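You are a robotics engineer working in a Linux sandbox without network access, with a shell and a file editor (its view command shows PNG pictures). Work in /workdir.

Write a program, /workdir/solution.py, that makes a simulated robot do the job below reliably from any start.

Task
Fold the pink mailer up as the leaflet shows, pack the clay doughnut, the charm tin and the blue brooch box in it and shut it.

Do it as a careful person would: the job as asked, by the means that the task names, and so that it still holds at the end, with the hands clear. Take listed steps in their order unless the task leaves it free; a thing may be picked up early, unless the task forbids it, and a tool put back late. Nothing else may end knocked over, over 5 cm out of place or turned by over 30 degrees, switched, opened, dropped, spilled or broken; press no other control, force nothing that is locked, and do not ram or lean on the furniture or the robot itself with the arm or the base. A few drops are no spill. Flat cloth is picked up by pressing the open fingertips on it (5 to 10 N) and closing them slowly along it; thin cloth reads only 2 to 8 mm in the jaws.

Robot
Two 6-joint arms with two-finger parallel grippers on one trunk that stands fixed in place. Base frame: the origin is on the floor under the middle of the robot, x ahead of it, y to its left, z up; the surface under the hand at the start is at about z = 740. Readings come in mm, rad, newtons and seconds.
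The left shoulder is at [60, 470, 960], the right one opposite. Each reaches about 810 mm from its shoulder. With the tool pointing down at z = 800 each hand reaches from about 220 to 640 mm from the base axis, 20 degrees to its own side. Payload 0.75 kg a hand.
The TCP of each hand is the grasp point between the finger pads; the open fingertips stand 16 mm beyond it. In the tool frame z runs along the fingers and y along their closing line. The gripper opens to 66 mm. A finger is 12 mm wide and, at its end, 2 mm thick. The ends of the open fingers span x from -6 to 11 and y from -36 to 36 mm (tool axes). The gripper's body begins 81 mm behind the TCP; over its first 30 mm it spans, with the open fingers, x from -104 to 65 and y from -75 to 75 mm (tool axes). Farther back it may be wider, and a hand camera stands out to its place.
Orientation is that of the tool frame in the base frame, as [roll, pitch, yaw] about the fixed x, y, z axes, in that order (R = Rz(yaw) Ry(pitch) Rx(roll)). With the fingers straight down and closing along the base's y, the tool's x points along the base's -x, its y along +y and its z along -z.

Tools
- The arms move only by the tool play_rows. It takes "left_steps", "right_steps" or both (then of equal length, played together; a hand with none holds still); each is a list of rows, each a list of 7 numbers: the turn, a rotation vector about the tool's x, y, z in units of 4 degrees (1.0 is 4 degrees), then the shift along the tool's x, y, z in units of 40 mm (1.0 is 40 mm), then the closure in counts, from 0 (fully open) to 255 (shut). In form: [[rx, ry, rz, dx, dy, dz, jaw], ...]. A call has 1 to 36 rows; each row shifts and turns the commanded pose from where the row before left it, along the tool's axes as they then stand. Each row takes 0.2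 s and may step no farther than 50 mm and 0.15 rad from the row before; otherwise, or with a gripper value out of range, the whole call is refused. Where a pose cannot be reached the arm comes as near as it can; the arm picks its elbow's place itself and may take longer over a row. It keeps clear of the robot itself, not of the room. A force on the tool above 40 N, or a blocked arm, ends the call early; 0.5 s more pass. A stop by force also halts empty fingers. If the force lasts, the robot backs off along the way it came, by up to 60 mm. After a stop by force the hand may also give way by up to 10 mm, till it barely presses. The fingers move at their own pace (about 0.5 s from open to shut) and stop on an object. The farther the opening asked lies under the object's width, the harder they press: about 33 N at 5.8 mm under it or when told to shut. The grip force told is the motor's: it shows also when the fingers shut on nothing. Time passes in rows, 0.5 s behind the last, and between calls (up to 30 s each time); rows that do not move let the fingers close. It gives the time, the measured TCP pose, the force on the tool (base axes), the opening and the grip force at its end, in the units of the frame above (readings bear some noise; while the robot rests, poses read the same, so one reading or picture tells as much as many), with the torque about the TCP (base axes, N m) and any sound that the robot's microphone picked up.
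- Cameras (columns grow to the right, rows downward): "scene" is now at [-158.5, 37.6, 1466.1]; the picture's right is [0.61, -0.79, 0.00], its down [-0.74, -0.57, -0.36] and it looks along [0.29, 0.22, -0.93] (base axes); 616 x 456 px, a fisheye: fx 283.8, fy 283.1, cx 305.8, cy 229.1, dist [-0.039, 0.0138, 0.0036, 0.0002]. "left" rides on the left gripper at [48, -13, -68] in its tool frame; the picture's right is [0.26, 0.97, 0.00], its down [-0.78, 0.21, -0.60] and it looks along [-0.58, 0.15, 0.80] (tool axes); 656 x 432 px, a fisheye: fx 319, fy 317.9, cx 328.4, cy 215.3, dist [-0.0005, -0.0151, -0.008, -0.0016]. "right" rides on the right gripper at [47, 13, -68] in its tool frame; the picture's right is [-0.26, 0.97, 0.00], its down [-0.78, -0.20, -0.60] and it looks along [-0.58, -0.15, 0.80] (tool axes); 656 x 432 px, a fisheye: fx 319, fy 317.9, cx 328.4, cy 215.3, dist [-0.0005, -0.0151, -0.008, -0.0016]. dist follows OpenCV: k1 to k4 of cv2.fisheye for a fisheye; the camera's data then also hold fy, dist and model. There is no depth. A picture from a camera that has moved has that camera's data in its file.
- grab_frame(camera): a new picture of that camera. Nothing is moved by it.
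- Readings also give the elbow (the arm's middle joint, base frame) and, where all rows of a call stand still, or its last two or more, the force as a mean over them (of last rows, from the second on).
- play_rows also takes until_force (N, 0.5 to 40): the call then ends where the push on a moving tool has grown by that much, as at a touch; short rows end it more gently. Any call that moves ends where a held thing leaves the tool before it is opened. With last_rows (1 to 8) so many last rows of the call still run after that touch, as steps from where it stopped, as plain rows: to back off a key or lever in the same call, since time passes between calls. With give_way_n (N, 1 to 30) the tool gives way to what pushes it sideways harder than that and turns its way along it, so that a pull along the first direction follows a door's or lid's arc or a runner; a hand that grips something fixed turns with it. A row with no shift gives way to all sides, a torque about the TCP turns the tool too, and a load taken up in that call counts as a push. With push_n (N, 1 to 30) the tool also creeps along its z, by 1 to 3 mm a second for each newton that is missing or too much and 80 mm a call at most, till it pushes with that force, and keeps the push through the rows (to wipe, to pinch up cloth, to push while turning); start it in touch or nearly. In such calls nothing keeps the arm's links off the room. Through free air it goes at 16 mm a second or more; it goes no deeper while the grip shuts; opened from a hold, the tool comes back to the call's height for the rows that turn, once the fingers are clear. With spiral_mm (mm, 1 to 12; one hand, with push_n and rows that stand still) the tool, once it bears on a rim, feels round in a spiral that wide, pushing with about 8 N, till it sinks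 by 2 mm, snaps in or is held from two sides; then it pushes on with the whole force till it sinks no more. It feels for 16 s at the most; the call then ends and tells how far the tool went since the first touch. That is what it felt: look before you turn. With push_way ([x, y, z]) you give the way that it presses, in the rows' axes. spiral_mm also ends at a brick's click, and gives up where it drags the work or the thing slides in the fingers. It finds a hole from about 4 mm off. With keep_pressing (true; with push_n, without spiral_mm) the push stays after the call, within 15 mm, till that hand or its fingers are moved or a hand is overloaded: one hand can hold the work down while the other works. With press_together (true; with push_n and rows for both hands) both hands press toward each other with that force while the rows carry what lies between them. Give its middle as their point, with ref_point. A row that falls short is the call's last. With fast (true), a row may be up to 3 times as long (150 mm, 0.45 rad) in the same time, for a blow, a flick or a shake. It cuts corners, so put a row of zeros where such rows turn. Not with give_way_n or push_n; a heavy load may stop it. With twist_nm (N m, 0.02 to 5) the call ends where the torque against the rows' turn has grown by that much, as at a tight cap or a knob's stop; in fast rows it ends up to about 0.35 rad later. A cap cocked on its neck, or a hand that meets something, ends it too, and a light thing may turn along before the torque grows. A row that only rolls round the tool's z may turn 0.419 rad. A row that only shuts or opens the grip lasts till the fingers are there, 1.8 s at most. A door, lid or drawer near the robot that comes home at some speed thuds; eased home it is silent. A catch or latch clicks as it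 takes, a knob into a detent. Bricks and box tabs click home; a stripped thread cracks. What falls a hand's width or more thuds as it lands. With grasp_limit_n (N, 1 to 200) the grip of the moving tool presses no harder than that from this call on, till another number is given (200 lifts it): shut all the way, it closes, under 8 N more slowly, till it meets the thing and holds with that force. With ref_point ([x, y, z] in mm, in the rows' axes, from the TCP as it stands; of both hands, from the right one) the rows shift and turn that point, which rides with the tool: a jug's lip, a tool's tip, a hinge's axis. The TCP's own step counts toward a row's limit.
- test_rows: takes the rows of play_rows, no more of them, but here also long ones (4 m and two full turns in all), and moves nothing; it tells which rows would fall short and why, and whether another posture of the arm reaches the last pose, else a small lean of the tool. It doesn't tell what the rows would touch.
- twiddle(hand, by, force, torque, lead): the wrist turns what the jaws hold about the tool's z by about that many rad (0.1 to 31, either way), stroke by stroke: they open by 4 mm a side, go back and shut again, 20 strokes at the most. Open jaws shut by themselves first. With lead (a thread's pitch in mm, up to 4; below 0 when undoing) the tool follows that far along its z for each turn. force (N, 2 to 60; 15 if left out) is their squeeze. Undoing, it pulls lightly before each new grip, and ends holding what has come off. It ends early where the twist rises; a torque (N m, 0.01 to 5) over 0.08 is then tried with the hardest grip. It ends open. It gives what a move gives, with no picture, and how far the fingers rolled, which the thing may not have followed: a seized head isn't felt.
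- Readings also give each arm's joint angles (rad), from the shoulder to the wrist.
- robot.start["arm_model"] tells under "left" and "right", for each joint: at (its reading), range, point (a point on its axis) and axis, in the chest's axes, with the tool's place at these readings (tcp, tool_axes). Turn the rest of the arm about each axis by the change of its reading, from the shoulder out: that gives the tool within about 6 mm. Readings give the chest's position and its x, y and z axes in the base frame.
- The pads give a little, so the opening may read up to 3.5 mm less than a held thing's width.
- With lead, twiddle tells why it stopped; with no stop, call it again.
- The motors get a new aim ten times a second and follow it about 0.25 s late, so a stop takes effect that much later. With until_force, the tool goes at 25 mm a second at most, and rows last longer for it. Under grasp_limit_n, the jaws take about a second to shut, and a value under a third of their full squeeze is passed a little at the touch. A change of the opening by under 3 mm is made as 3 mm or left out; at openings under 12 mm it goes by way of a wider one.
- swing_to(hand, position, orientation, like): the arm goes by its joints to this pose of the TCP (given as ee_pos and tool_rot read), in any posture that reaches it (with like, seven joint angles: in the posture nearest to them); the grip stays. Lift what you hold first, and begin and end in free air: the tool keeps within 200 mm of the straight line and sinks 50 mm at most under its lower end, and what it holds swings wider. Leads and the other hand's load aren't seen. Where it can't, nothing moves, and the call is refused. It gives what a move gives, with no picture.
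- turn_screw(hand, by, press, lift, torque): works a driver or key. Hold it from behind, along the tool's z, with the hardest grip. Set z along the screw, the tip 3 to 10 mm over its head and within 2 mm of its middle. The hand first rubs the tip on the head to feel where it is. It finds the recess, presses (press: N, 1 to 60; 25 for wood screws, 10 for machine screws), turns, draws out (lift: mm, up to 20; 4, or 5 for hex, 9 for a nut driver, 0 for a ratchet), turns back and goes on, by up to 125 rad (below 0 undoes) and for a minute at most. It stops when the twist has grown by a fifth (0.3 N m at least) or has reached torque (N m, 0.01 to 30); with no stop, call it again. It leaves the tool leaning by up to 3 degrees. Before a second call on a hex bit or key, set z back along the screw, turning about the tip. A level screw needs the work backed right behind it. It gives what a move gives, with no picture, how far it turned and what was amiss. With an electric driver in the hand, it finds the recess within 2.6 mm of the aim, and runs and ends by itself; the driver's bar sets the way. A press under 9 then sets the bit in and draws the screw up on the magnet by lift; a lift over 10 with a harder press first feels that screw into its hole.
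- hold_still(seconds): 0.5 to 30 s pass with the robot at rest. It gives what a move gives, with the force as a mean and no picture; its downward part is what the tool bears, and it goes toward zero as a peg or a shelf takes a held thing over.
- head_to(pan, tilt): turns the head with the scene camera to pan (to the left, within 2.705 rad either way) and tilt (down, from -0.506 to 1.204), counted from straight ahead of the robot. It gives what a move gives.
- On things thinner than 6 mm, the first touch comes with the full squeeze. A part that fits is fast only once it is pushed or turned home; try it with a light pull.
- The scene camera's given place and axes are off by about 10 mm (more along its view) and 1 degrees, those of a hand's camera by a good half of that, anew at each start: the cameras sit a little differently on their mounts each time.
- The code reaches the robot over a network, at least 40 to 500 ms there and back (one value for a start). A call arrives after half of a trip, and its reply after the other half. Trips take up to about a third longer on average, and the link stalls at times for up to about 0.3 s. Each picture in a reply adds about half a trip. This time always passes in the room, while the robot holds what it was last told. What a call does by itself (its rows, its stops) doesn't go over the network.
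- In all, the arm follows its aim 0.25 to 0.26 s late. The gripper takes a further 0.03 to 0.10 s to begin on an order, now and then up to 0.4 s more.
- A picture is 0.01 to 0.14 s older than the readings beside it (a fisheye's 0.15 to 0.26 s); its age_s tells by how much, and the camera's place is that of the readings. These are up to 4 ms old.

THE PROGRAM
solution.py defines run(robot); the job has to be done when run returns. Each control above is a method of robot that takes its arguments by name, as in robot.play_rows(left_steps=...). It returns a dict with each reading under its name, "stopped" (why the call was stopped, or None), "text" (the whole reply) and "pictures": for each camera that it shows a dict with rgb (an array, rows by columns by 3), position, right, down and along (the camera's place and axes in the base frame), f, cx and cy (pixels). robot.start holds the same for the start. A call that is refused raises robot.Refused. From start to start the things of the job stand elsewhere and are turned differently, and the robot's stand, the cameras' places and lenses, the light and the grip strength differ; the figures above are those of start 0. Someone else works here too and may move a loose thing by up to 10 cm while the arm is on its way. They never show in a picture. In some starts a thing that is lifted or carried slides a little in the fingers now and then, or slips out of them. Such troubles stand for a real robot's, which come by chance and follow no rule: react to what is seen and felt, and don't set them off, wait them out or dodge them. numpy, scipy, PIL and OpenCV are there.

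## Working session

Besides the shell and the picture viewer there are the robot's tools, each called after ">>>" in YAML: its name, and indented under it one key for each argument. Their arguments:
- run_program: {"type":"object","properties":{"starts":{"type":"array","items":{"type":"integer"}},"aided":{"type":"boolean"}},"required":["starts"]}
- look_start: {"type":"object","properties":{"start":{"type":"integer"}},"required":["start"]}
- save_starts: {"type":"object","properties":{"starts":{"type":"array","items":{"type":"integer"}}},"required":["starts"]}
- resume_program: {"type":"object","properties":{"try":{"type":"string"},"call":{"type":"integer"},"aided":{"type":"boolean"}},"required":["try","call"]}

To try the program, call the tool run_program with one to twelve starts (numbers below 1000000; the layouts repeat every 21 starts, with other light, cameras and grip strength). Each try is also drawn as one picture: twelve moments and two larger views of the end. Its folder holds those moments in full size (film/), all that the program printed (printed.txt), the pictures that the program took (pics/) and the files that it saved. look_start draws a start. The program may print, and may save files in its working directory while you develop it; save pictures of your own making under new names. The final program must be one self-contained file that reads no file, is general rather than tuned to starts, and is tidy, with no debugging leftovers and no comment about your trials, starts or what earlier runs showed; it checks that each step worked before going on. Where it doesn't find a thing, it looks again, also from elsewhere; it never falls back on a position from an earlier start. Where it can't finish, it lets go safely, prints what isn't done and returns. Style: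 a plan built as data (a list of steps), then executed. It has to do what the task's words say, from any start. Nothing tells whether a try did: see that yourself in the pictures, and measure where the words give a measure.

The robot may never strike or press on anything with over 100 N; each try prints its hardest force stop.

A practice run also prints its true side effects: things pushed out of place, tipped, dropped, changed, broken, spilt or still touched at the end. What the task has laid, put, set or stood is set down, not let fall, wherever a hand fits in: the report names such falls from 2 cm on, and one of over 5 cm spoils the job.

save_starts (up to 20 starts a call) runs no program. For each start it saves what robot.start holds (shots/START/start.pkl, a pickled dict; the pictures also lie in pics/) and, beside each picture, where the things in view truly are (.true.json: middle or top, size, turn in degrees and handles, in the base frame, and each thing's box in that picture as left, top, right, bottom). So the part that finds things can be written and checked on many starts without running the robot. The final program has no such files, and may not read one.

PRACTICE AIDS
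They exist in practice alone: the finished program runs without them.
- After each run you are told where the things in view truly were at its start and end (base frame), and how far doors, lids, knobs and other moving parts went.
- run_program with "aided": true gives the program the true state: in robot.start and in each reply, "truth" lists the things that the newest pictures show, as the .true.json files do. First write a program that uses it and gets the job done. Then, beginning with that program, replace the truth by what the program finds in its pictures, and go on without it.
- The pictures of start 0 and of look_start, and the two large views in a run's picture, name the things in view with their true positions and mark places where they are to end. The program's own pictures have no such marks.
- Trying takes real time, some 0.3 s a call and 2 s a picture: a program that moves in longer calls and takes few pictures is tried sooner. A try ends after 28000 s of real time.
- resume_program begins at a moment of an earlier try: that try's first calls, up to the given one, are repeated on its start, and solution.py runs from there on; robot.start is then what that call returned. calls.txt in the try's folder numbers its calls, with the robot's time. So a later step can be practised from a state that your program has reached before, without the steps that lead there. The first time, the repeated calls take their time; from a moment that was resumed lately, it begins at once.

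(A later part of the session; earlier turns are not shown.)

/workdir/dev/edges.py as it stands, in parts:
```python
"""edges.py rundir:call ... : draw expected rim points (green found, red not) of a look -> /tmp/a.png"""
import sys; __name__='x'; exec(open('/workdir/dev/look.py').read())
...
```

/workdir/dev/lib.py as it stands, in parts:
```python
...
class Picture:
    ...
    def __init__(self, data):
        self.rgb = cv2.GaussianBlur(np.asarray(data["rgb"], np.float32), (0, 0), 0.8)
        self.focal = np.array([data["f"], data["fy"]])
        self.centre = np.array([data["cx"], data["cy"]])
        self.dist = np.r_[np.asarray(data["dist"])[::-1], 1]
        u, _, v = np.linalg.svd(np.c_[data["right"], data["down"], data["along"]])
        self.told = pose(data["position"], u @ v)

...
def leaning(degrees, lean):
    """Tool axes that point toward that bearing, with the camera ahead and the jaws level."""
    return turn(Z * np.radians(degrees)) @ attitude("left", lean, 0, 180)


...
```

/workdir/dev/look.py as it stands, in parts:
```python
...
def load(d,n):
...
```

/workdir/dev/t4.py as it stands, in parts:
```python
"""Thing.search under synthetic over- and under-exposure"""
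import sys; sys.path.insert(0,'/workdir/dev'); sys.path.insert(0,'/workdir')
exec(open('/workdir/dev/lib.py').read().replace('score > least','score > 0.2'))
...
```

View /workdir/runs/058_start1008/film.png

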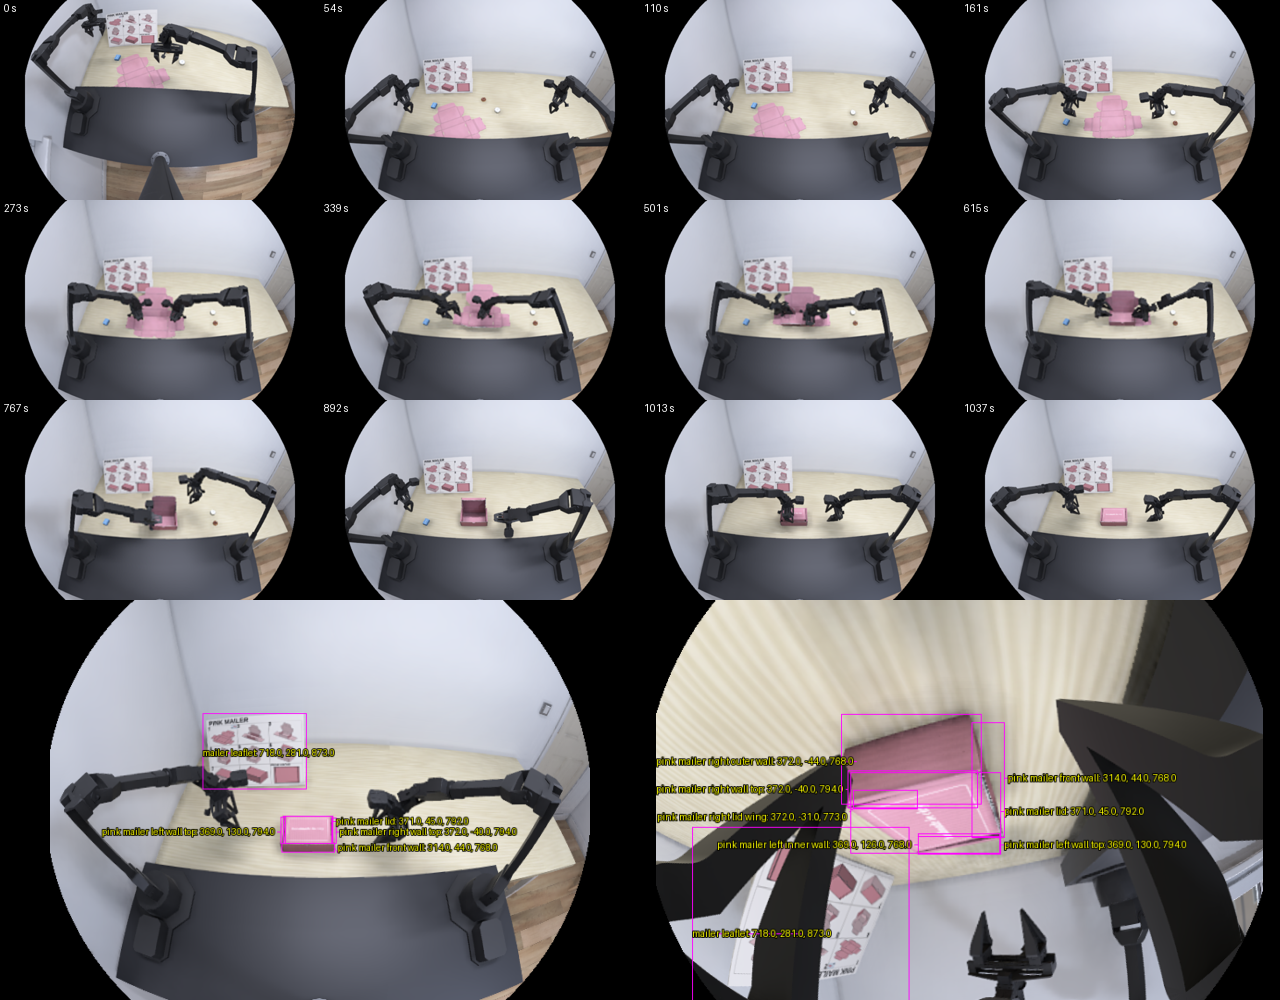

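```bash
cd /workdir && cmp solution.py /tmp/final_058.py && cat > dev/inside.py <<'E'
"""inside.py run: last look into the mailer and the last left-hand picture of each try"""
import sys,glob,json; sys.path.insert(0,'/workdir/dev')
from lib import *
tiles=[]
for d in sorted(glob.glob(f'/workdir/runs/{sys.argv[1]}_*')):
    hits=[]
    for j in sorted(glob.glob(d+'/pics/*_left.json')+glob.glob(d+'/pics/*_right.json')):
        c=json.load(open(j)); s=1 if 'left' in j else -1; R=leaning(0,33)
        if np.dot(c['along'],R@[-.58,.15*s,.8])>0.975 and np.dot(c['right'],R@[.26*s,.97,0])>0.975 and abs(c['position'][1])<110 and c['position'][0]<340 and 900<c['position'][2]<950: hits.append(j)
    a=cv2.resize(cv2.imread(hits[-1][:-4]+'png'),(394,259),interpolation=cv2.INTER_AREA)
    b=cv2.resize(cv2.imread(sorted(glob.glob(d+'/pics/*_left.png'))[-1])[60:330,130:530],(394,259),interpolation=cv2.INTER_AREA)
    cv2.putText(a,d[-4:]+f' n={len(hits)}',(4,18),0,0.6,(0,255,0),2); tiles.append(np.hstack([a,b]))
while len(tiles)%2: tiles.append(tiles[0]*0)
cv2.imwrite('/tmp/a.png',np.vstack([np.hstack(tiles[i:i+2]) for i in range(0,len(tiles),2)]))
E
python3 dev/inside.py 058
```

```text
(no output)
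```

View /tmp/a.png

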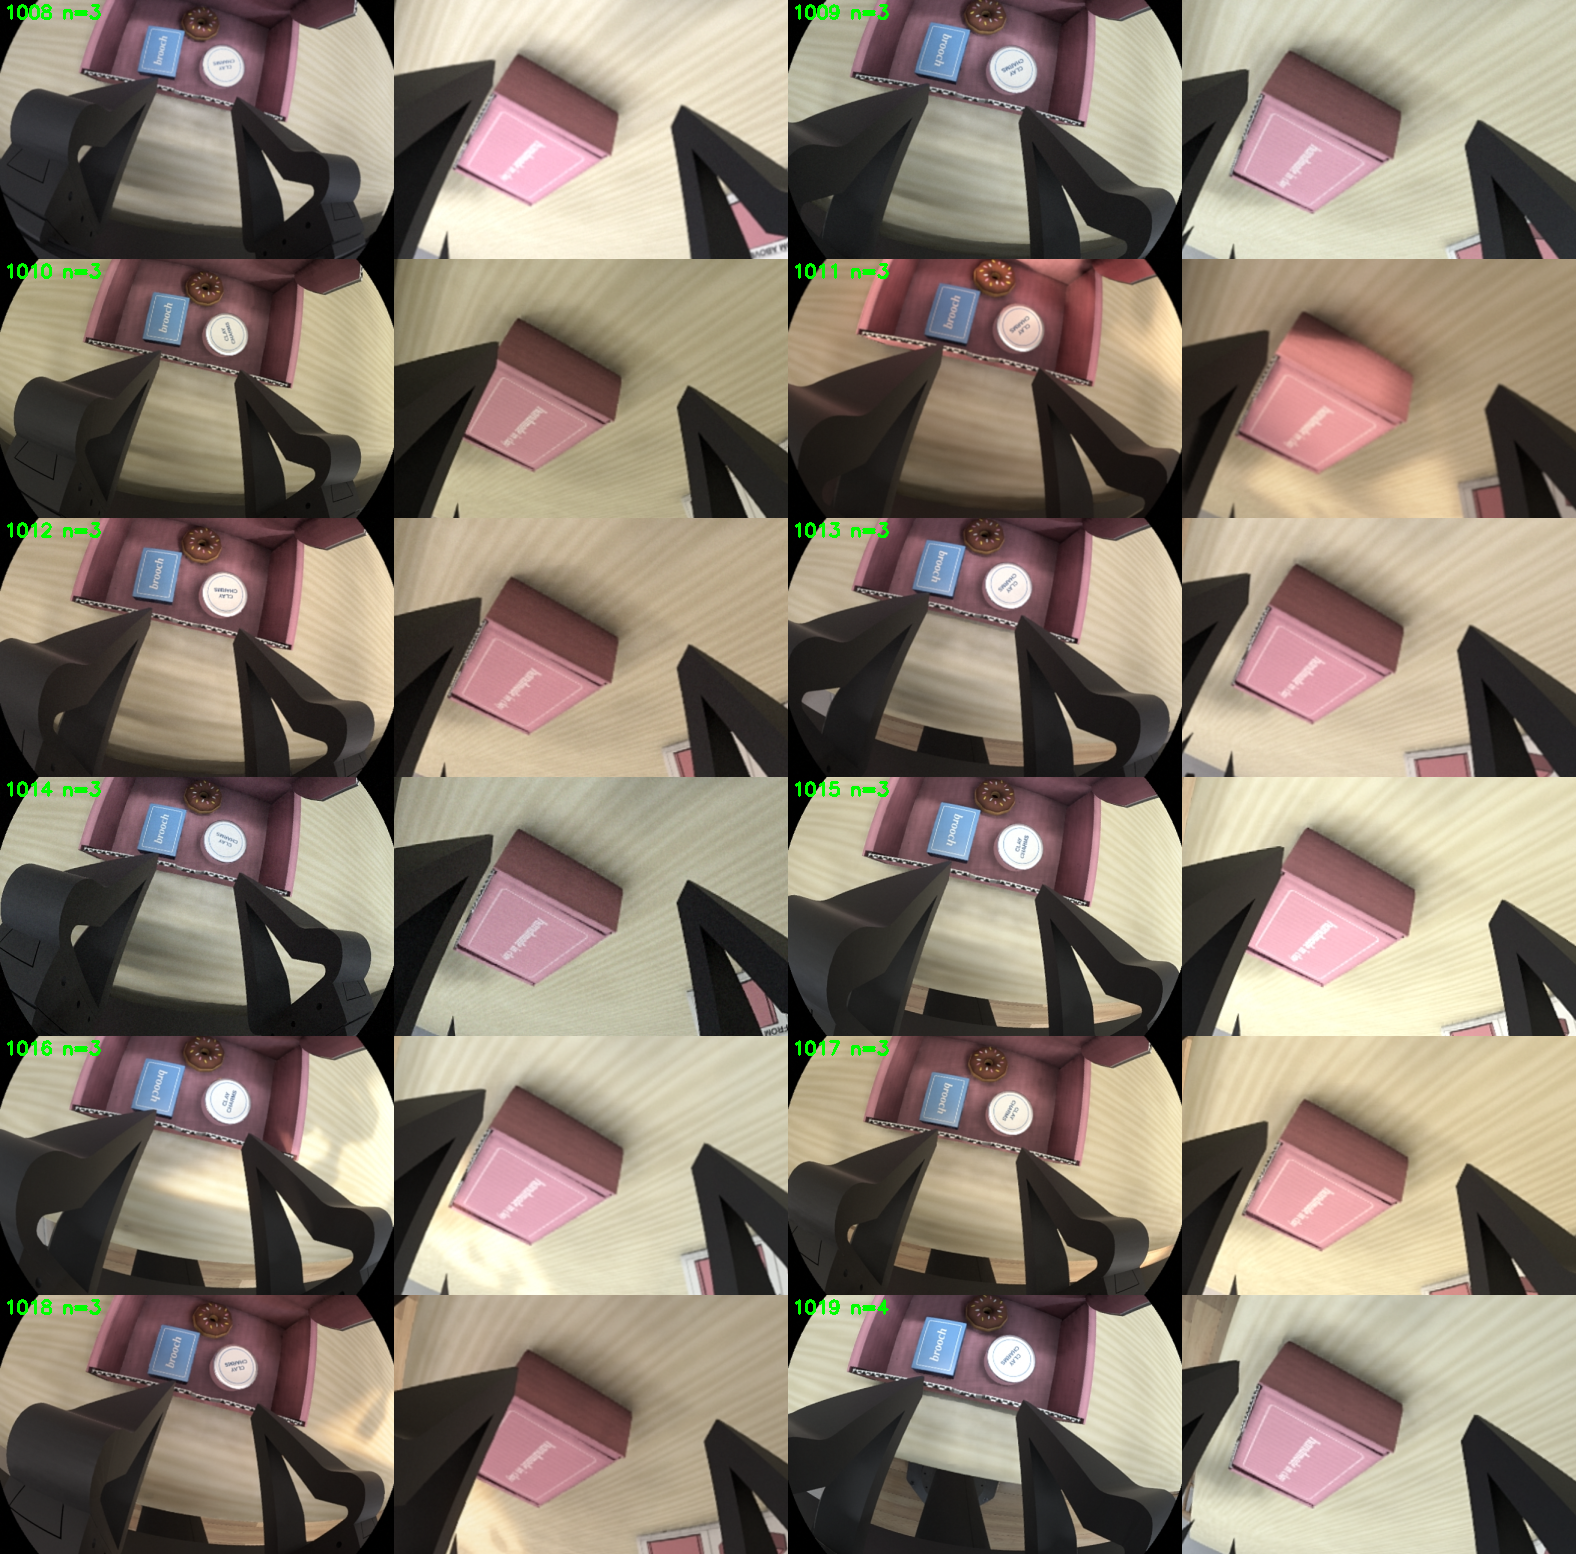

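```bash
cd /workdir && cmp solution.py old/final_058.py && echo same
```

```text
same
```

>>> run_program:
  starts: [1020,1021,1022,1023,1024,1025,1026,1027,1028,1029,1030,1031]

```text
start 1020: the program ran to its end; ended at 956 s after 536 calls; force stops 0; side effects: none; picture: runs/059_start1020/film.png
truly, at the start (base frame, mm): pink mailer middle [315.0, 82.0, 741.0], turned -79.0 degrees; clay doughnut middle [456.0, -167.0, 749.0], turned -136.0 degrees; pink mailer inside top [319.0, 83.0, 743.0], turned -79.0 degrees; charm tin middle [487.0, -93.0, 750.0], turned 54.0 degrees; blue brooch box middle [521.0, 411.0, 750.0], turned 59.0 degrees; pink mailer right wall top middle [343.0, -60.0, 741.0], turned to 0.0 degrees (shut 90.0, open 0.0); pink mailer right outer wall middle [337.0, -30.0, 741.0], turned to -0.0 degrees (shut 90.0, open 0.0); pink mailer right inner wall middle [349.0, -88.0, 741.0], turned to 0.0 degrees (shut 90.0, open 0.0); pink mailer right back ear middle [416.0, -9.0, 741.0], turned to 0.0 degrees (shut 90.0, open 0.0); pink mailer right front ear middle [256.0, -41.0, 741.0], turned to -0.0 degrees (shut 90.0, open 0.0); pink mailer back wall middle [396.0, 99.0, 741.0], turned to -0.0 degrees (shut 90.0, open 0.0); pink mailer front wall middle [234.0, 66.0, 741.0], turned to 0.0 degrees (shut 90.0, open 0.0); pink mailer right lid wing middle [496.0, 20.0, 741.0], turned to 0.0 degrees (shut 90.0, open 0.0); pink mailer lid middle [476.0, 114.0, 741.0], turned to -0.0 degrees (shut 90.0, open 0.0); pink mailer left lid wing middle [458.0, 209.0, 741.0], turned to 0.0 degrees (shut 90.0, open 0.0); pink mailer left back ear middle [373.0, 206.0, 741.0], turned to 0.0 degrees (shut 90.0, open 0.0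)
truly, at the end (base frame, mm): pink mailer right wall top middle [375.0, -41.0, 794.0], turned to 91.9 degrees (shut 90.0, open 0.0); pink mailer right outer wall middle [375.0, -44.0, 768.0], turned to 89.5 degrees (shut 90.0, open 0.0); pink mailer right inner wall middle [375.0, -37.0, 768.0], turned to 87.3 degrees (shut 90.0, open 0.0); pink mailer left wall top middle [370.0, 129.0, 794.0], turned to 92.5 degrees (shut 90.0, open 0.0); pink mailer left outer wall middle [370.0, 133.0, 768.0], turned to 89.5 degrees (shut 90.0, open 0.0); pink mailer left inner wall middle [370.0, 126.0, 768.0], turned to 86.7 degrees (shut 90.0, open 0.0); pink mailer left lid wing middle [371.0, 120.0, 773.0], turned to 94.3 degrees (shut 90.0, open 0.0); pink mailer lid middle [373.0, 44.0, 792.0], turned to 91.5 degrees (shut 90.0, open 0.0); pink mailer front wall middle [316.0, 43.0, 768.0], turned to 89.4 degrees (shut 90.0, open 0.0); pink mailer tuck flap middle [319.0, 43.0, 767.0], turned to 88.0 degrees (shut 90.0, open 0.0); mailer leaflet middle [743.0, 281.0, 873.0], turned -72.0 degrees
truly, parts that move: pink mailer right wall top turns from 90 (shut) to 0 (open) degrees: 0 at the start, -0.1 to 98.3 on the way, 91.9 at the end; pink mailer right outer wall turns from 90 (shut) to 0 (open) degrees: -0 at the start, -0.1 to 90.5 on the way, 89.5 at the end; pink mailer right inner wall turns from 90 (shut) to 0 (open) degrees: 0 at the start, 0 to 107.1 on the way, 87.3 at the end; pink mailer right back ear turns from 90 (shut) to 0 (open) degrees: 0 at the start, -0.9 to 165.5 on the way, 89.6 at the end; pink mailer right front ear turns from 90 (shut) to 0 (open) degrees: -0 at the start, -0.7 to 158 on the way, 89.5 at the end; pink mailer back wall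 turns from 90 (shut) to 0 (open) degrees: -0 at the start, -0 to 137.9 on the way, 90.9 at the end; pink mailer front wall turns from 90 (shut) to 0 (open) degrees: 0 at the start, 0 to 140.2 on the way, 89.4 at the end; pink mailer right lid wing turns from 90 (shut) to 0 (open) degrees: 0 at the start, -3.2 to 160.3 on the way, 94.2 at the end
The mailer is folded, packed and shut.

start 1021: the program ran to its end; ended at 927 s after 522 calls; force stops 0; side effects: none; picture: runs/059_start1021/film.png
truly, at the start (base frame, mm): pink mailer middle [334.0, 77.0, 741.0], turned -100.0 degrees; clay doughnut middle [431.0, -231.0, 749.0], turned 68.0 degrees; pink mailer inside top [338.0, 76.0, 743.0], turned -100.0 degrees; charm tin middle [610.0, -134.0, 750.0], turned -156.0 degrees; blue brooch box middle [458.0, 366.0, 750.0], turned 113.0 degrees; pink mailer left outer wall middle [354.0, 190.0, 741.0], turned to -0.0 degrees (shut 90.0, open 0.0); pink mailer left front ear middle [272.0, 198.0, 741.0], turned to -0.0 degrees (shut 90.0, open 0.0); pink mailer right inner wall middle [305.0, -95.0, 741.0], turned to 0.0 degrees (shut 90.0, open 0.0); pink mailer right wall top middle [310.0, -66.0, 741.0], turned to 0.0 degrees (shut 90.0, open 0.0); pink mailer left wall top middle [359.0, 219.0, 741.0], turned to 0.0 degrees (shut 90.0, open 0.0); pink mailer right outer wall middle [315.0, -37.0, 741.0], turned to -0.0 degrees (shut 90.0, open 0.0); pink mailer front wall middle [253.0, 91.0, 741.0], turned to 0.0 degrees (shut 90.0, open 0.0); pink mailer right front ear middle [235.0, -18.0, 741.0], turned to -0.0 degrees (shut 90.0, open 0.0); pink mailer left inner wall middle [364.0, 248.0, 741.0], turned to 0.0 degrees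 (shut 90.0, open 0.0); pink mailer left back ear middle [433.0, 171.0, 741.0], turned to 0.0 degrees (shut 90.0, open 0.0); pink mailer right back ear middle [396.0, -45.0, 741.0], turned to 0.0 degrees (shut 90.0, open 0.0)
truly, at the end (base frame, mm): pink mailer right wall top middle [367.0, -31.0, 795.0], turned to 90.5 degrees (shut 90.0, open 0.0); pink mailer right outer wall middle [367.0, -35.0, 768.0], turned to 89.5 degrees (shut 90.0, open 0.0); pink mailer left wall top middle [360.0, 139.0, 794.0], turned to 90.5 degrees (shut 90.0, open 0.0); pink mailer right inner wall middle [367.0, -28.0, 768.0], turned to 88.7 degrees (shut 90.0, open 0.0); pink mailer left outer wall middle [360.0, 142.0, 768.0], turned to 89.5 degrees (shut 90.0, open 0.0); pink mailer left inner wall middle [360.0, 135.0, 768.0], turned to 88.7 degrees (shut 90.0, open 0.0); pink mailer left lid wing middle [361.0, 131.0, 773.0], turned to 89.2 degrees (shut 90.0, open 0.0); pink mailer lid middle [364.0, 54.0, 792.0], turned to 91.5 degrees (shut 90.0, open 0.0); pink mailer front wall middle [307.0, 51.0, 768.0], turned to 89.3 degrees (shut 90.0, open 0.0); pink mailer back wall middle [420.0, 56.0, 768.0], turned to 90.9 degrees (shut 90.0, open 0.0)
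truly, parts that move: pink mailer left outer wall turns from 90 (shut) to 0 (open) degrees: -0 at the start, -2.2 to 90.5 on the way, 89.5 at the end; pink mailer left front ear turns from 90 (shut) to 0 (open) degrees: -0 at the start, -4.2 to 153 on the way, 89.5 at the end; pink mailer right inner wall turns from 90 (shut) to 0 (open) degrees: 0 at the start, 0 to 106 on the way, 88.7 at the end; pink mailer right wall top turns from 90 (shut) to 0 (open) degrees: 0 at the start, -0.1 to 99.4 on the way, 90.5 at the end; pink mailer left wall top turns from 90 (shut) to 0 (open) degrees: 0 at the start, 0 to 96.4 on the way, 90.5 at the end; pink mailer right outer wall turns from 90 (shut) to 0 (open) degrees: -0 at the start, -0 to 90.5 on the way, 89.5 at the end; pink mailer front wall turns from 90 (shut) to 0 (open) degrees: 0 at the start, 0 to 137.9 on the way, 89.3 at the end; pink mailer right front ear turns from 90 (shut) to 0 (open) degrees: -0 at the start, -4.4 to 153.3 on the way, 89.5 at the end
The mailer is folded, packed and shut.

start 1022: the program ran to its end; ended at 982 s after 548 calls; force stops 0; side effects: none; picture: runs/059_start1022/film.png
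truly, at the start (base frame, mm): pink mailer middle [292.0, 147.0, 741.0], turned -102.0 degrees; clay doughnut middle [493.0, -169.0, 749.0], turned -81.0 degrees; pink mailer inside top [296.0, 146.0, 743.0], turned -102.0 degrees; charm tin middle [614.0, -92.0, 750.0], turned -176.0 degrees; blue brooch box middle [521.0, 400.0, 750.0], turned 31.0 degrees; pink mailer left back ear middle [395.0, 236.0, 741.0], turned to 0.0 degrees (shut 90.0, open 0.0); pink mailer right back ear middle [348.0, 22.0, 741.0], turned to 0.0 degrees (shut 90.0, open 0.0); pink mailer right inner wall middle [255.0, -24.0, 741.0], turned to 0.0 degrees (shut 90.0, open 0.0); pink mailer left lid wing middle [474.0, 205.0, 741.0], turned to 0.0 degrees (shut 90.0, open 0.0); pink mailer right wall top middle [261.0, 5.0, 741.0], turned to 0.0 degrees (shut 90.0, open 0.0); pink mailer left wall top middle [323.0, 288.0, 741.0], turned to 0.0 degrees (shut 90.0, open 0.0); pink mailer left inner wall middle [329.0, 317.0, 741.0], turned to 0.0 degrees (shut 90.0, open 0.0); pink mailer left outer wall middle [317.0, 259.0, 741.0], turned to -0.0 degrees (shut 90.0, open 0.0); pink mailer right lid wing middle [433.0, 17.0, 741.0], turned to 0.0 degrees (shut 90.0, open 0.0); pink mailer right outer wall middle [267.0, 34.0, 741.0], turned to -0.0 degrees (shut 90.0, open 0.0); pink mailer back wall middle [373.0, 129.0, 741.0], turned to -0.0 degrees (shut 90.0, open 0.0)
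truly, at the end (base frame, mm): pink mailer right wall top middle [372.0, -31.0, 794.0], turned to 92.4 degrees (shut 90.0, open 0.0); pink mailer left wall top middle [368.0, 139.0, 795.0], turned to 89.8 degrees (shut 90.0, open 0.0); pink mailer right outer wall middle [372.0, -35.0, 768.0], turned to 89.5 degrees (shut 90.0, open 0.0); pink mailer right inner wall middle [371.0, -28.0, 768.0], turned to 86.8 degrees (shut 90.0, open 0.0); pink mailer left outer wall middle [368.0, 142.0, 768.0], turned to 89.5 degrees (shut 90.0, open 0.0); pink mailer left inner wall middle [368.0, 135.0, 769.0], turned to 89.5 degrees (shut 90.0, open 0.0); pink mailer left lid wing middle [369.0, 130.0, 773.0], turned to 93.6 degrees (shut 90.0, open 0.0); pink mailer lid middle [371.0, 54.0, 792.0], turned to 91.5 degrees (shut 90.0, open 0.0); pink mailer front wall middle [313.0, 53.0, 768.0], turned to 89.4 degrees (shut 90.0, open 0.0); pink mailer back wall middle [426.0, 55.0, 768.0], turned to 90.9 degrees (shut 90.0, open 0.0); mailer leaflet middle [757.0, 179.0, 873.0], turned -93.0 degrees
truly, parts that move: pink mailer left back ear turns from 90 (shut) to 0 (open) degrees: 0 at the start, -9.4 to 139.9 on the way, 89.5 at the end; pink mailer right back ear turns from 90 (shut) to 0 (open) degrees: 0 at the start, -0.6 to 142.5 on the way, 89.5 at the end; pink mailer right inner wall turns from 90 (shut) to 0 (open) degrees: 0 at the start, 0 to 107.3 on the way, 86.8 at the end; pink mailer left lid wing turns from 90 (shut) to 0 (open) degrees: 0 at the start, -2.1 to 159.7 on the way, 93.6 at the end; pink mailer right wall top turns from 90 (shut) to 0 (open) degrees: 0 at the start, -0.2 to 98.9 on the way, 92.4 at the end; pink mailer left wall top turns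 from 90 (shut) to 0 (open) degrees: 0 at the start, 0 to 96.3 on the way, 89.8 at the end; pink mailer left inner wall turns from 90 (shut) to 0 (open) degrees: 0 at the start, 0 to 110.3 on the way, 89.5 at the end; pink mailer left outer wall turns from 90 (shut) to 0 (open) degrees: -0 at the start, -3.3 to 90.5 on the way, 89.5 at the end
The mailer is folded, packed and shut.

start 1023: the program ran to its end; ended at 1109 s after 552 calls; force stops 0; side effects: none; picture: runs/059_start1023/film.png
truly, at the start (base frame, mm): pink mailer middle [356.0, 134.0, 741.0], turned -86.0 degrees; clay doughnut middle [551.0, -220.0, 749.0], turned -62.0 degrees; pink mailer inside top [360.0, 134.0, 743.0], turned -86.0 degrees; charm tin middle [616.0, -73.0, 750.0], turned 147.0 degrees; blue brooch box middle [564.0, 353.0, 750.0], turned -15.0 degrees; pink mailer right inner wall middle [367.0, -40.0, 741.0], turned to 0.0 degrees (shut 90.0, open 0.0); pink mailer right wall top middle [365.0, -11.0, 741.0], turned to 0.0 degrees (shut 90.0, open 0.0); pink mailer right outer wall middle [363.0, 19.0, 741.0], turned to -0.0 degrees (shut 90.0, open 0.0); pink mailer right front ear middle [281.0, 19.0, 741.0], turned to -0.0 degrees (shut 90.0, open 0.0); pink mailer left outer wall middle [348.0, 248.0, 741.0], turned to -0.0 degrees (shut 90.0, open 0.0); pink mailer right back ear middle [444.0, 30.0, 741.0], turned to 0.0 degrees (shut 90.0, open 0.0); pink mailer left wall top middle [346.0, 278.0, 741.0], turned to 0.0 degrees (shut 90.0, open 0.0); pink mailer left back ear middle [430.0, 248.0, 741.0], turned to 0.0 degrees (shut 90.0, open 0.0); pink mailer back wall middle [439.0, 139.0, 741.0], turned to -0.0 degrees (shut 90.0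, open 0.0); pink mailer left front ear middle [267.0, 238.0, 741.0], turned to -0.0 degrees (shut 90.0, open 0.0); pink mailer left inner wall middle [344.0, 308.0, 741.0], turned to 0.0 degrees (shut 90.0, open 0.0)
truly, at the end (base frame, mm): pink mailer right wall top middle [372.0, -29.0, 794.0], turned to 92.5 degrees (shut 90.0, open 0.0); pink mailer right outer wall middle [372.0, -32.0, 768.0], turned to 89.5 degrees (shut 90.0, open 0.0); pink mailer left wall top middle [371.0, 142.0, 794.0], turned to 92.2 degrees (shut 90.0, open 0.0); pink mailer right inner wall middle [372.0, -25.0, 768.0], turned to 86.7 degrees (shut 90.0, open 0.0); pink mailer right lid wing middle [372.0, -19.0, 773.0], turned to 93.6 degrees (shut 90.0, open 0.0); pink mailer left outer wall middle [371.0, 145.0, 768.0], turned to 89.5 degrees (shut 90.0, open 0.0); pink mailer left inner wall middle [371.0, 138.0, 768.0], turned to 87.0 degrees (shut 90.0, open 0.0); pink mailer left lid wing middle [371.0, 132.0, 773.0], turned to 94.2 degrees (shut 90.0, open 0.0); pink mailer lid middle [372.0, 57.0, 792.0], turned to 91.5 degrees (shut 90.0, open 0.0); pink mailer front wall middle [315.0, 56.0, 768.0], turned to 89.4 degrees (shut 90.0, open 0.0); pink mailer tuck flap middle [318.0, 56.0, 767.0], turned to 88.0 degrees (shut 90.0, open 0.0); pink mailer back wall middle [428.0, 57.0, 768.0], turned to 90.9 degrees (shut 90.0, open 0.0)
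truly, parts that move: pink mailer right inner wall turns from 90 (shut) to 0 (open) degrees: 0 at the start, 0 to 107.6 on the way, 86.7 at the end; pink mailer right wall top turns from 90 (shut) to 0 (open) degrees: 0 at the start, -0.1 to 98.5 on the way, 92.5 at the end; pink mailer right outer wall turns from 90 (shut) to 0 (open) degrees: -0 at the start, -0.1 to 90.5 on the way, 89.5 at the end; pink mailer right front ear turns from 90 (shut) to 0 (open) degrees: -0 at the start, -5.3 to 168.1 on the way, 89.6 at the end; pink mailer left outer wall turns from 90 (shut) to 0 (open) degrees: -0 at the start, -2.4 to 90.5 on the way, 89.5 at the end; pink mailer right back ear turns from 90 (shut) to 0 (open) degrees: 0 at the start, -0.8 to 164.8 on the way, 89.6 at the end; pink mailer left wall top turns from 90 (shut) to 0 (open) degrees: 0 at the start, 0 to 94.3 on the way, 92.2 at the end; pink mailer left back ear turns from 90 (shut) to 0 (open) degrees: 0 at the start, -6.1 to 139.8 on the way, 89.5 at the end
The mailer is folded, packed and shut.

start 1024: the program ran to its end; ended at 1156 s after 560 calls; force stops 0; side effects: none; picture: runs/059_start1024/film.png
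truly, at the start (base frame, mm): pink mailer middle [381.0, 203.0, 741.0], turned -91.0 degrees; clay doughnut middle [503.0, 37.0, 749.0], turned -39.0 degrees; pink mailer inside top [385.0, 203.0, 743.0], turned -91.0 degrees; charm tin middle [503.0, -119.0, 750.0], turned 15.0 degrees; blue brooch box middle [527.0, 375.0, 750.0], turned -19.0 degrees; pink mailer left inner wall middle [385.0, 377.0, 741.0], turned to 0.0 degrees (shut 90.0, open 0.0); pink mailer left wall top middle [384.0, 348.0, 741.0], turned to 0.0 degrees (shut 90.0, open 0.0); pink mailer left outer wall middle [384.0, 318.0, 741.0], turned to -0.0 degrees (shut 90.0, open 0.0); pink mailer left back ear middle [465.0, 311.0, 741.0], turned to 0.0 degrees (shut 90.0, open 0.0); pink mailer left front ear middle [302.0, 315.0, 741.0], turned to -0.0 degrees (shut 90.0, open 0.0); pink mailer left lid wing middle [549.0, 295.0, 741.0], turned to 0.0 degrees (shut 90.0, open 0.0); pink mailer right inner wall middle [377.0, 29.0, 741.0], turned to 0.0 degrees (shut 90.0, open 0.0); pink mailer back wall middle [464.0, 201.0, 741.0], turned to -0.0 degrees (shut 90.0, open 0.0); pink mailer right wall top middle [378.0, 58.0, 741.0], turned to 0.0 degrees (shut 90.0, open 0.0); pink mailer right front ear middle [297.0, 95.0, 741.0], turned to -0.0 degrees (shut 90.0, open 0.0); pink mailer right outer wall middle [378.0, 88.0, 741.0], turned to -0.0 degrees (shut 90.0, open 0.0)
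truly, at the end (base frame, mm): pink mailer right wall top middle [364.0, -29.0, 795.0], turned to 90.2 degrees (shut 90.0, open 0.0); pink mailer right outer wall middle [364.0, -32.0, 768.0], turned to 89.5 degrees (shut 90.0, open 0.0); pink mailer left wall top middle [356.0, 141.0, 794.0], turned to 92.5 degrees (shut 90.0, open 0.0); pink mailer right inner wall middle [363.0, -25.0, 768.0], turned to 89.0 degrees (shut 90.0, open 0.0); pink mailer right lid wing middle [363.0, -20.0, 773.0], turned to 92.0 degrees (shut 90.0, open 0.0); pink mailer left outer wall middle [356.0, 145.0, 768.0], turned to 89.5 degrees (shut 90.0, open 0.0); pink mailer left inner wall middle [357.0, 138.0, 768.0], turned to 86.8 degrees (shut 90.0, open 0.0); pink mailer left lid wing middle [357.0, 132.0, 773.0], turned to 92.4 degrees (shut 90.0, open 0.0); pink mailer lid middle [361.0, 56.0, 792.0], turned to 91.5 degrees (shut 90.0, open 0.0); pink mailer front wall middle [303.0, 54.0, 768.0], turned to 89.4 degrees (shut 90.0, open 0.0); pink mailer back wall middle [416.0, 59.0, 768.0], turned to 90.9 degrees (shut 90.0, open 0.0)
truly, parts that move: pink mailer left inner wall turns from 90 (shut) to 0 (open) degrees: 0 at the start, 0 to 107.8 on the way, 86.8 at the end; pink mailer left wall top turns from 90 (shut) to 0 (open) degrees: 0 at the start, 0 to 97.7 on the way, 92.5 at the end; pink mailer left outer wall turns from 90 (shut) to 0 (open) degrees: -0 at the start, -1.8 to 90.5 on the way, 89.5 at the end; pink mailer left back ear turns from 90 (shut) to 0 (open) degrees: 0 at the start, -3.9 to 138.1 on the way, 89.5 at the end; pink mailer left front ear turns from 90 (shut) to 0 (open) degrees: -0 at the start, -5.2 to 154.5 on the way, 89.5 at the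 end; pink mailer left lid wing turns from 90 (shut) to 0 (open) degrees: 0 at the start, -0.1 to 159 on the way, 92.4 at the end; pink mailer right inner wall turns from 90 (shut) to 0 (open) degrees: 0 at the start, 0 to 109.4 on the way, 89 at the end; pink mailer back wall turns from 90 (shut) to 0 (open) degrees: -0 at the start, -0 to 137 on the way, 90.9 at the end
The mailer is folded, packed and shut.

start 1025: the program ran to its end; ended at 944 s after 536 calls; force stops 0; side effects: none; picture: runs/059_start1025/film.png
truly, at the start (base frame, mm): pink mailer middle [378.0, 131.0, 741.0], turned -89.0 degrees; clay doughnut middle [489.0, -44.0, 749.0], turned 99.0 degrees; pink mailer inside top [382.0, 131.0, 743.0], turned -89.0 degrees; charm tin middle [577.0, -111.0, 750.0], turned -161.0 degrees; blue brooch box middle [605.0, 335.0, 750.0], turned -156.0 degrees; pink mailer right wall top middle [382.0, -14.0, 741.0], turned to 0.0 degrees (shut 90.0, open 0.0); pink mailer right inner wall middle [383.0, -44.0, 741.0], turned to 0.0 degrees (shut 90.0, open 0.0); pink mailer right outer wall middle [381.0, 16.0, 741.0], turned to -0.0 degrees (shut 90.0, open 0.0); pink mailer right front ear middle [299.0, 19.0, 741.0], turned to -0.0 degrees (shut 90.0, open 0.0); pink mailer right back ear middle [463.0, 23.0, 741.0], turned to 0.0 degrees (shut 90.0, open 0.0); pink mailer front wall middle [296.0, 128.0, 741.0], turned to 0.0 degrees (shut 90.0, open 0.0); pink mailer left wall top middle [374.0, 275.0, 741.0], turned to 0.0 degrees (shut 90.0, open 0.0); pink mailer left outer wall middle [375.0, 246.0, 741.0], turned to -0.0 degrees (shut 90.0, open 0.0); pink mailer left inner wall middle [374.0, 305.0, 741.0],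 turned to 0.0 degrees (shut 90.0, open 0.0); pink mailer left back ear middle [457.0, 242.0, 741.0], turned to 0.0 degrees (shut 90.0, open 0.0); pink mailer back wall middle [461.0, 133.0, 741.0], turned to -0.0 degrees (shut 90.0, open 0.0)
truly, at the end (base frame, mm): pink mailer right wall top middle [352.0, -36.0, 794.0], turned to 92.0 degrees (shut 90.0, open 0.0); pink mailer right outer wall middle [353.0, -39.0, 768.0], turned to 89.5 degrees (shut 90.0, open 0.0); pink mailer right inner wall middle [352.0, -32.0, 768.0], turned to 87.3 degrees (shut 90.0, open 0.0); pink mailer right lid wing middle [353.0, -27.0, 773.0], turned to 92.6 degrees (shut 90.0, open 0.0); pink mailer left wall top middle [350.0, 135.0, 794.0], turned to 92.7 degrees (shut 90.0, open 0.0); pink mailer left outer wall middle [350.0, 138.0, 768.0], turned to 89.5 degrees (shut 90.0, open 0.0); pink mailer left inner wall middle [350.0, 131.0, 768.0], turned to 86.6 degrees (shut 90.0, open 0.0); pink mailer left lid wing middle [350.0, 125.0, 773.0], turned to 93.9 degrees (shut 90.0, open 0.0); pink mailer lid middle [352.0, 49.0, 792.0], turned to 91.5 degrees (shut 90.0, open 0.0); pink mailer front wall middle [294.0, 49.0, 768.0], turned to 89.3 degrees (shut 90.0, open 0.0); pink mailer tuck flap middle [298.0, 49.0, 767.0], turned to 88.0 degrees (shut 90.0, open 0.0); pink mailer back wall middle [407.0, 50.0, 768.0], turned to 90.9 degrees (shut 90.0, open 0.0)
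truly, parts that move: pink mailer right wall top turns from 90 (shut) to 0 (open) degrees: 0 at the start, -0.1 to 98.4 on the way, 92 at the end; pink mailer right inner wall turns from 90 (shut) to 0 (open) degrees: 0 at the start, 0 to 106.9 on the way, 87.3 at the end; pink mailer right outer wall turns from 90 (shut) to 0 (open) degrees: -0 at the start, -0 to 90.5 on the way, 89.5 at the end; pink mailer right front ear turns from 90 (shut) to 0 (open) degrees: -0 at the start, -5.8 to 151.7 on the way, 89.5 at the end; pink mailer right back ear turns from 90 (shut) to 0 (open) degrees: 0 at the start, -1 to 167.7 on the way, 89.5 at the end; pink mailer front wall turns from 90 (shut) to 0 (open) degrees: 0 at the start, 0 to 138.7 on the way, 89.3 at the end; pink mailer left wall top turns from 90 (shut) to 0 (open) degrees: 0 at the start, 0 to 98.1 on the way, 92.7 at the end; pink mailer left outer wall turns from 90 (shut) to 0 (open) degrees: -0 at the start, -4.2 to 90.5 on the way, 89.5 at the end
The mailer is folded, packed and shut.

start 1026: the program ran to its end; ended at 989 s after 571 calls; force stops 0; side effects: none; picture: runs/059_start1026/film.png
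truly, at the start (base frame, mm): pink mailer middle [329.0, 188.0, 741.0], turned -80.0 degrees; clay doughnut middle [561.0, 81.0, 749.0], turned -78.0 degrees; pink mailer inside top [333.0, 189.0, 743.0], turned -80.0 degrees; charm tin middle [386.0, -93.0, 750.0], turned -69.0 degrees; blue brooch box middle [528.0, 442.0, 750.0], turned 80.0 degrees; pink mailer right inner wall middle [359.0, 17.0, 741.0], turned to 0.0 degrees (shut 90.0, open 0.0); pink mailer right front ear middle [268.0, 66.0, 741.0], turned to -0.0 degrees (shut 90.0, open 0.0); pink mailer right wall top middle [354.0, 46.0, 741.0], turned to 0.0 degrees (shut 90.0, open 0.0); pink mailer right outer wall middle [349.0, 75.0, 741.0], turned to -0.0 degrees (shut 90.0, open 0.0); pink mailer left lid wing middle [476.0, 311.0, 741.0], turned to 0.0 degrees (shut 90.0, open 0.0); pink mailer left back ear middle [391.0, 310.0, 741.0], turned to 0.0 degrees (shut 90.0, open 0.0); pink mailer right back ear middle [429.0, 94.0, 741.0], turned to 0.0 degrees (shut 90.0, open 0.0); pink mailer left inner wall middle [300.0, 360.0, 741.0], turned to 0.0 degrees (shut 90.0, open 0.0); pink mailer left wall top middle [305.0, 331.0, 741.0], turned to 0.0 degrees (shut 90.0, open 0.0); pink mailer front wall middle [248.0, 174.0, 741.0], turned to 0.0 degrees (shut 90.0, open 0.0); pink mailer left outer wall middle [310.0, 302.0, 741.0], turned to -0.0 degrees (shut 90.0, open 0.0)
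truly, at the end (base frame, mm): pink mailer right wall top middle [365.0, -32.0, 795.0], turned to 87.7 degrees (shut 90.0, open 0.0); pink mailer left wall top middle [363.0, 139.0, 795.0], turned to 85.7 degrees (shut 90.0, open 0.0); pink mailer right outer wall middle [365.0, -35.0, 768.0], turned to 89.5 degrees (shut 90.0, open 0.0); pink mailer right inner wall middle [365.0, -28.0, 769.0], turned to 91.5 degrees (shut 90.0, open 0.0); pink mailer left outer wall middle [363.0, 142.0, 768.0], turned to 89.5 degrees (shut 90.0, open 0.0); pink mailer left inner wall middle [363.0, 135.0, 769.0], turned to 93.5 degrees (shut 90.0, open 0.0); pink mailer left lid wing middle [363.0, 131.0, 773.0], turned to 89.8 degrees (shut 90.0, open 0.0); pink mailer lid middle [364.0, 54.0, 792.0], turned to 91.2 degrees (shut 90.0, open 0.0); pink mailer front wall middle [307.0, 53.0, 768.0], turned to 89.3 degrees (shut 90.0, open 0.0); pink mailer back wall middle [420.0, 54.0, 768.0], turned to 91.2 degrees (shut 90.0, open 0.0); mailer leaflet middle [703.0, 167.0, 873.0], turned -89.0 degrees
truly, parts that move: pink mailer right inner wall turns from 90 (shut) to 0 (open) degrees: 0 at the start, 0 to 104.2 on the way, 91.5 at the end; pink mailer right front ear turns from 90 (shut) to 0 (open) degrees: -0 at the start, -7.3 to 150.5 on the way, 89.5 at the end; pink mailer right wall top turns from 90 (shut) to 0 (open) degrees: 0 at the start, -0.1 to 98.7 on the way, 87.7 at the end; pink mailer right outer wall turns from 90 (shut) to 0 (open) degrees: -0 at the start, -0 to 90.5 on the way, 89.5 at the end; pink mailer left lid wing turns from 90 (shut) to 0 (open) degrees: 0 at the start, -0.8 to 159.2 on the way, 89.8 at the end; pink mailer left back ear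 turns from 90 (shut) to 0 (open) degrees: 0 at the start, -6.6 to 141.2 on the way, 89.5 at the end; pink mailer right back ear turns from 90 (shut) to 0 (open) degrees: 0 at the start, -0.8 to 166.5 on the way, 89.6 at the end; pink mailer left inner wall turns from 90 (shut) to 0 (open) degrees: 0 at the start, 0 to 103.8 on the way, 93.5 at the end
The mailer is folded, packed and shut.

start 1027: the program ran to its end; ended at 1195 s after 560 calls; force stops 0; side effects: none; picture: runs/059_start1027/film.png
truly, at the start (base frame, mm): pink mailer middle [290.0, 93.0, 741.0], turned -83.0 degrees; clay doughnut middle [604.0, -115.0, 749.0], turned -112.0 degrees; pink mailer inside top [294.0, 93.0, 743.0], turned -83.0 degrees; charm tin middle [580.0, 18.0, 750.0], turned 9.0 degrees; blue brooch box middle [508.0, 323.0, 750.0], turned 117.0 degrees; pink mailer right inner wall middle [311.0, -80.0, 741.0], turned to 0.0 degrees (shut 90.0, open 0.0); pink mailer right wall top middle [308.0, -51.0, 741.0], turned to 0.0 degrees (shut 90.0, open 0.0); pink mailer right outer wall middle [304.0, -21.0, 741.0], turned to -0.0 degrees (shut 90.0, open 0.0); pink mailer right front ear middle [222.0, -26.0, 741.0], turned to -0.0 degrees (shut 90.0, open 0.0); pink mailer right back ear middle [385.0, -6.0, 741.0], turned to 0.0 degrees (shut 90.0, open 0.0); pink mailer front wall middle [208.0, 83.0, 741.0], turned to 0.0 degrees (shut 90.0, open 0.0); pink mailer back wall middle [373.0, 103.0, 741.0], turned to -0.0 degrees (shut 90.0, open 0.0); pink mailer right lid wing middle [466.0, 18.0, 741.0], turned to 0.0 degrees (shut 90.0, open 0.0); pink mailer lid middle [453.0, 113.0, 741.0], turned to -0.0 degrees (shut 90.0, open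 0.0); pink mailer left back ear middle [358.0, 212.0, 741.0], turned to 0.0 degrees (shut 90.0, open 0.0); pink mailer left inner wall middle [269.0, 266.0, 741.0], turned to 0.0 degrees (shut 90.0, open 0.0)
truly, at the end (base frame, mm): pink mailer right wall top middle [368.0, -27.0, 794.0], turned to 92.2 degrees (shut 90.0, open 0.0); pink mailer right outer wall middle [368.0, -30.0, 768.0], turned to 89.5 degrees (shut 90.0, open 0.0); pink mailer left wall top middle [366.0, 144.0, 794.0], turned to 92.4 degrees (shut 90.0, open 0.0); pink mailer right inner wall middle [368.0, -23.0, 768.0], turned to 87.0 degrees (shut 90.0, open 0.0); pink mailer right lid wing middle [368.0, -17.0, 773.0], turned to 94.0 degrees (shut 90.0, open 0.0); pink mailer left outer wall middle [366.0, 147.0, 768.0], turned to 89.5 degrees (shut 90.0, open 0.0); pink mailer left inner wall middle [366.0, 140.0, 768.0], turned to 86.8 degrees (shut 90.0, open 0.0); pink mailer left lid wing middle [366.0, 134.0, 773.0], turned to 93.9 degrees (shut 90.0, open 0.0); pink mailer lid middle [368.0, 58.0, 792.0], turned to 91.5 degrees (shut 90.0, open 0.0); pink mailer front wall middle [310.0, 57.0, 768.0], turned to 89.4 degrees (shut 90.0, open 0.0); pink mailer back wall middle [423.0, 59.0, 768.0], turned to 90.9 degrees (shut 90.0, open 0.0); mailer leaflet middle [757.0, 194.0, 873.0], turned -94.0 degrees
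truly, parts that move: pink mailer right inner wall turns from 90 (shut) to 0 (open) degrees: 0 at the start, 0 to 107.3 on the way, 87 at the end; pink mailer right wall top turns from 90 (shut) to 0 (open) degrees: 0 at the start, -0.1 to 98.4 on the way, 92.2 at the end; pink mailer right outer wall turns from 90 (shut) to 0 (open) degrees: -0 at the start, -0.1 to 90.5 on the way, 89.5 at the end; pink mailer right front ear turns from 90 (shut) to 0 (open) degrees: -0 at the start, -7.6 to 154.3 on the way, 89.5 at the end; pink mailer right back ear turns from 90 (shut) to 0 (open) degrees: 0 at the start, -0.9 to 163 on the way, 89.5 at the end; pink mailer front wall turns from 90 (shut) to 0 (open) degrees: 0 at the start, 0 to 140.1 on the way, 89.4 at the end; pink mailer back wall turns from 90 (shut) to 0 (open) degrees: -0 at the start, -0 to 138.3 on the way, 90.9 at the end; pink mailer right lid wing turns from 90 (shut) to 0 (open) degrees: 0 at the start, -0.5 to 160.4 on the way, 94 at the end
The mailer is folded, packed and shut.

start 1028: the program ran to its end; ended at 1236 s after 593 calls; force stops 0; side effects: none; picture: runs/059_start1028/film.png
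truly, at the start (base frame, mm): pink mailer middle [327.0, 283.0, 741.0], turned -103.0 degrees; clay doughnut middle [481.0, -114.0, 749.0], turned 54.0 degrees; pink mailer inside top [331.0, 282.0, 743.0], turned -103.0 degrees; charm tin middle [531.0, 20.0, 750.0], turned -35.0 degrees; blue brooch box middle [549.0, 101.0, 750.0], turned -83.0 degrees; pink mailer back wall middle [408.0, 265.0, 741.0], turned to -0.0 degrees (shut 90.0, open 0.0); pink mailer front wall middle [246.0, 302.0, 741.0], turned to 0.0 degrees (shut 90.0, open 0.0); pink mailer left outer wall middle [352.0, 395.0, 741.0], turned to -0.0 degrees (shut 90.0, open 0.0); pink mailer left back ear middle [431.0, 372.0, 741.0], turned to 0.0 degrees (shut 90.0, open 0.0); pink mailer right outer wall middle [301.0, 171.0, 741.0], turned to -0.0 degrees (shut 90.0, open 0.0); pink mailer left wall top middle [359.0, 425.0, 741.0], turned to 0.0 degrees (shut 90.0, open 0.0); pink mailer left front ear middle [272.0, 408.0, 741.0], turned to -0.0 degrees (shut 90.0, open 0.0); pink mailer right back ear middle [382.0, 158.0, 741.0], turned to 0.0 degrees (shut 90.0, open 0.0); pink mailer lid middle [487.0, 247.0, 741.0], turned to -0.0 degrees (shut 90.0, open 0.0); pink mailer right front ear middle [223.0, 195.0, 741.0], turned to -0.0 degrees (shut 90.0, open 0.0); pink mailer right wall top middle [294.0, 142.0, 741.0], turned to 0.0 degrees (shut 90.0, open 0.0)
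truly, at the end (base frame, mm): pink mailer right wall top middle [380.0, -38.0, 794.0], turned to 92.5 degrees (shut 90.0, open 0.0); pink mailer left wall top middle [378.0, 132.0, 795.0], turned to 85.3 degrees (shut 90.0, open 0.0); pink mailer right outer wall middle [380.0, -42.0, 768.0], turned to 89.5 degrees (shut 90.0, open 0.0); pink mailer right inner wall middle [380.0, -35.0, 768.0], turned to 86.7 degrees (shut 90.0, open 0.0); pink mailer left outer wall middle [378.0, 135.0, 768.0], turned to 89.5 degrees (shut 90.0, open 0.0); pink mailer left inner wall middle [378.0, 128.0, 769.0], turned to 93.9 degrees (shut 90.0, open 0.0); pink mailer lid middle [379.0, 47.0, 792.0], turned to 91.5 degrees (shut 90.0, open 0.0); pink mailer front wall middle [322.0, 46.0, 768.0], turned to 89.4 degrees (shut 90.0, open 0.0); pink mailer back wall middle [435.0, 48.0, 768.0], turned to 90.9 degrees (shut 90.0, open 0.0); mailer leaflet middle [746.0, 308.0, 873.0], turned -85.0 degrees
truly, parts that move: pink mailer back wall turns from 90 (shut) to 0 (open) degrees: -0 at the start, -0 to 137.5 on the way, 90.9 at the end; pink mailer front wall turns from 90 (shut) to 0 (open) degrees: 0 at the start, 0 to 139.7 on the way, 89.4 at the end; pink mailer left outer wall turns from 90 (shut) to 0 (open) degrees: -0 at the start, -2.5 to 90.5 on the way, 89.5 at the end; pink mailer left back ear turns from 90 (shut) to 0 (open) degrees: 0 at the start, -3.8 to 138.7 on the way, 89.5 at the end; pink mailer right outer wall turns from 90 (shut) to 0 (open) degrees: -0 at the start, -0 to 90.5 on the way, 89.5 at the end; pink mailer left wall top turns from 90 (shut) to 0 (open) degrees: 0 at the start, 0 to 93.7 on the way, 85.3 at the end; pink mailer left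 front ear turns from 90 (shut) to 0 (open) degrees: -0 at the start, -7.6 to 157.9 on the way, 89.5 at the end; pink mailer right back ear turns from 90 (shut) to 0 (open) degrees: 0 at the start, -1 to 163.1 on the way, 89.5 at the end
The mailer is folded, packed and shut.

start 1029: the program ran to its end; ended at 1129 s after 576 calls; force stops 0; side effects: none; picture: runs/059_start1029/film.png
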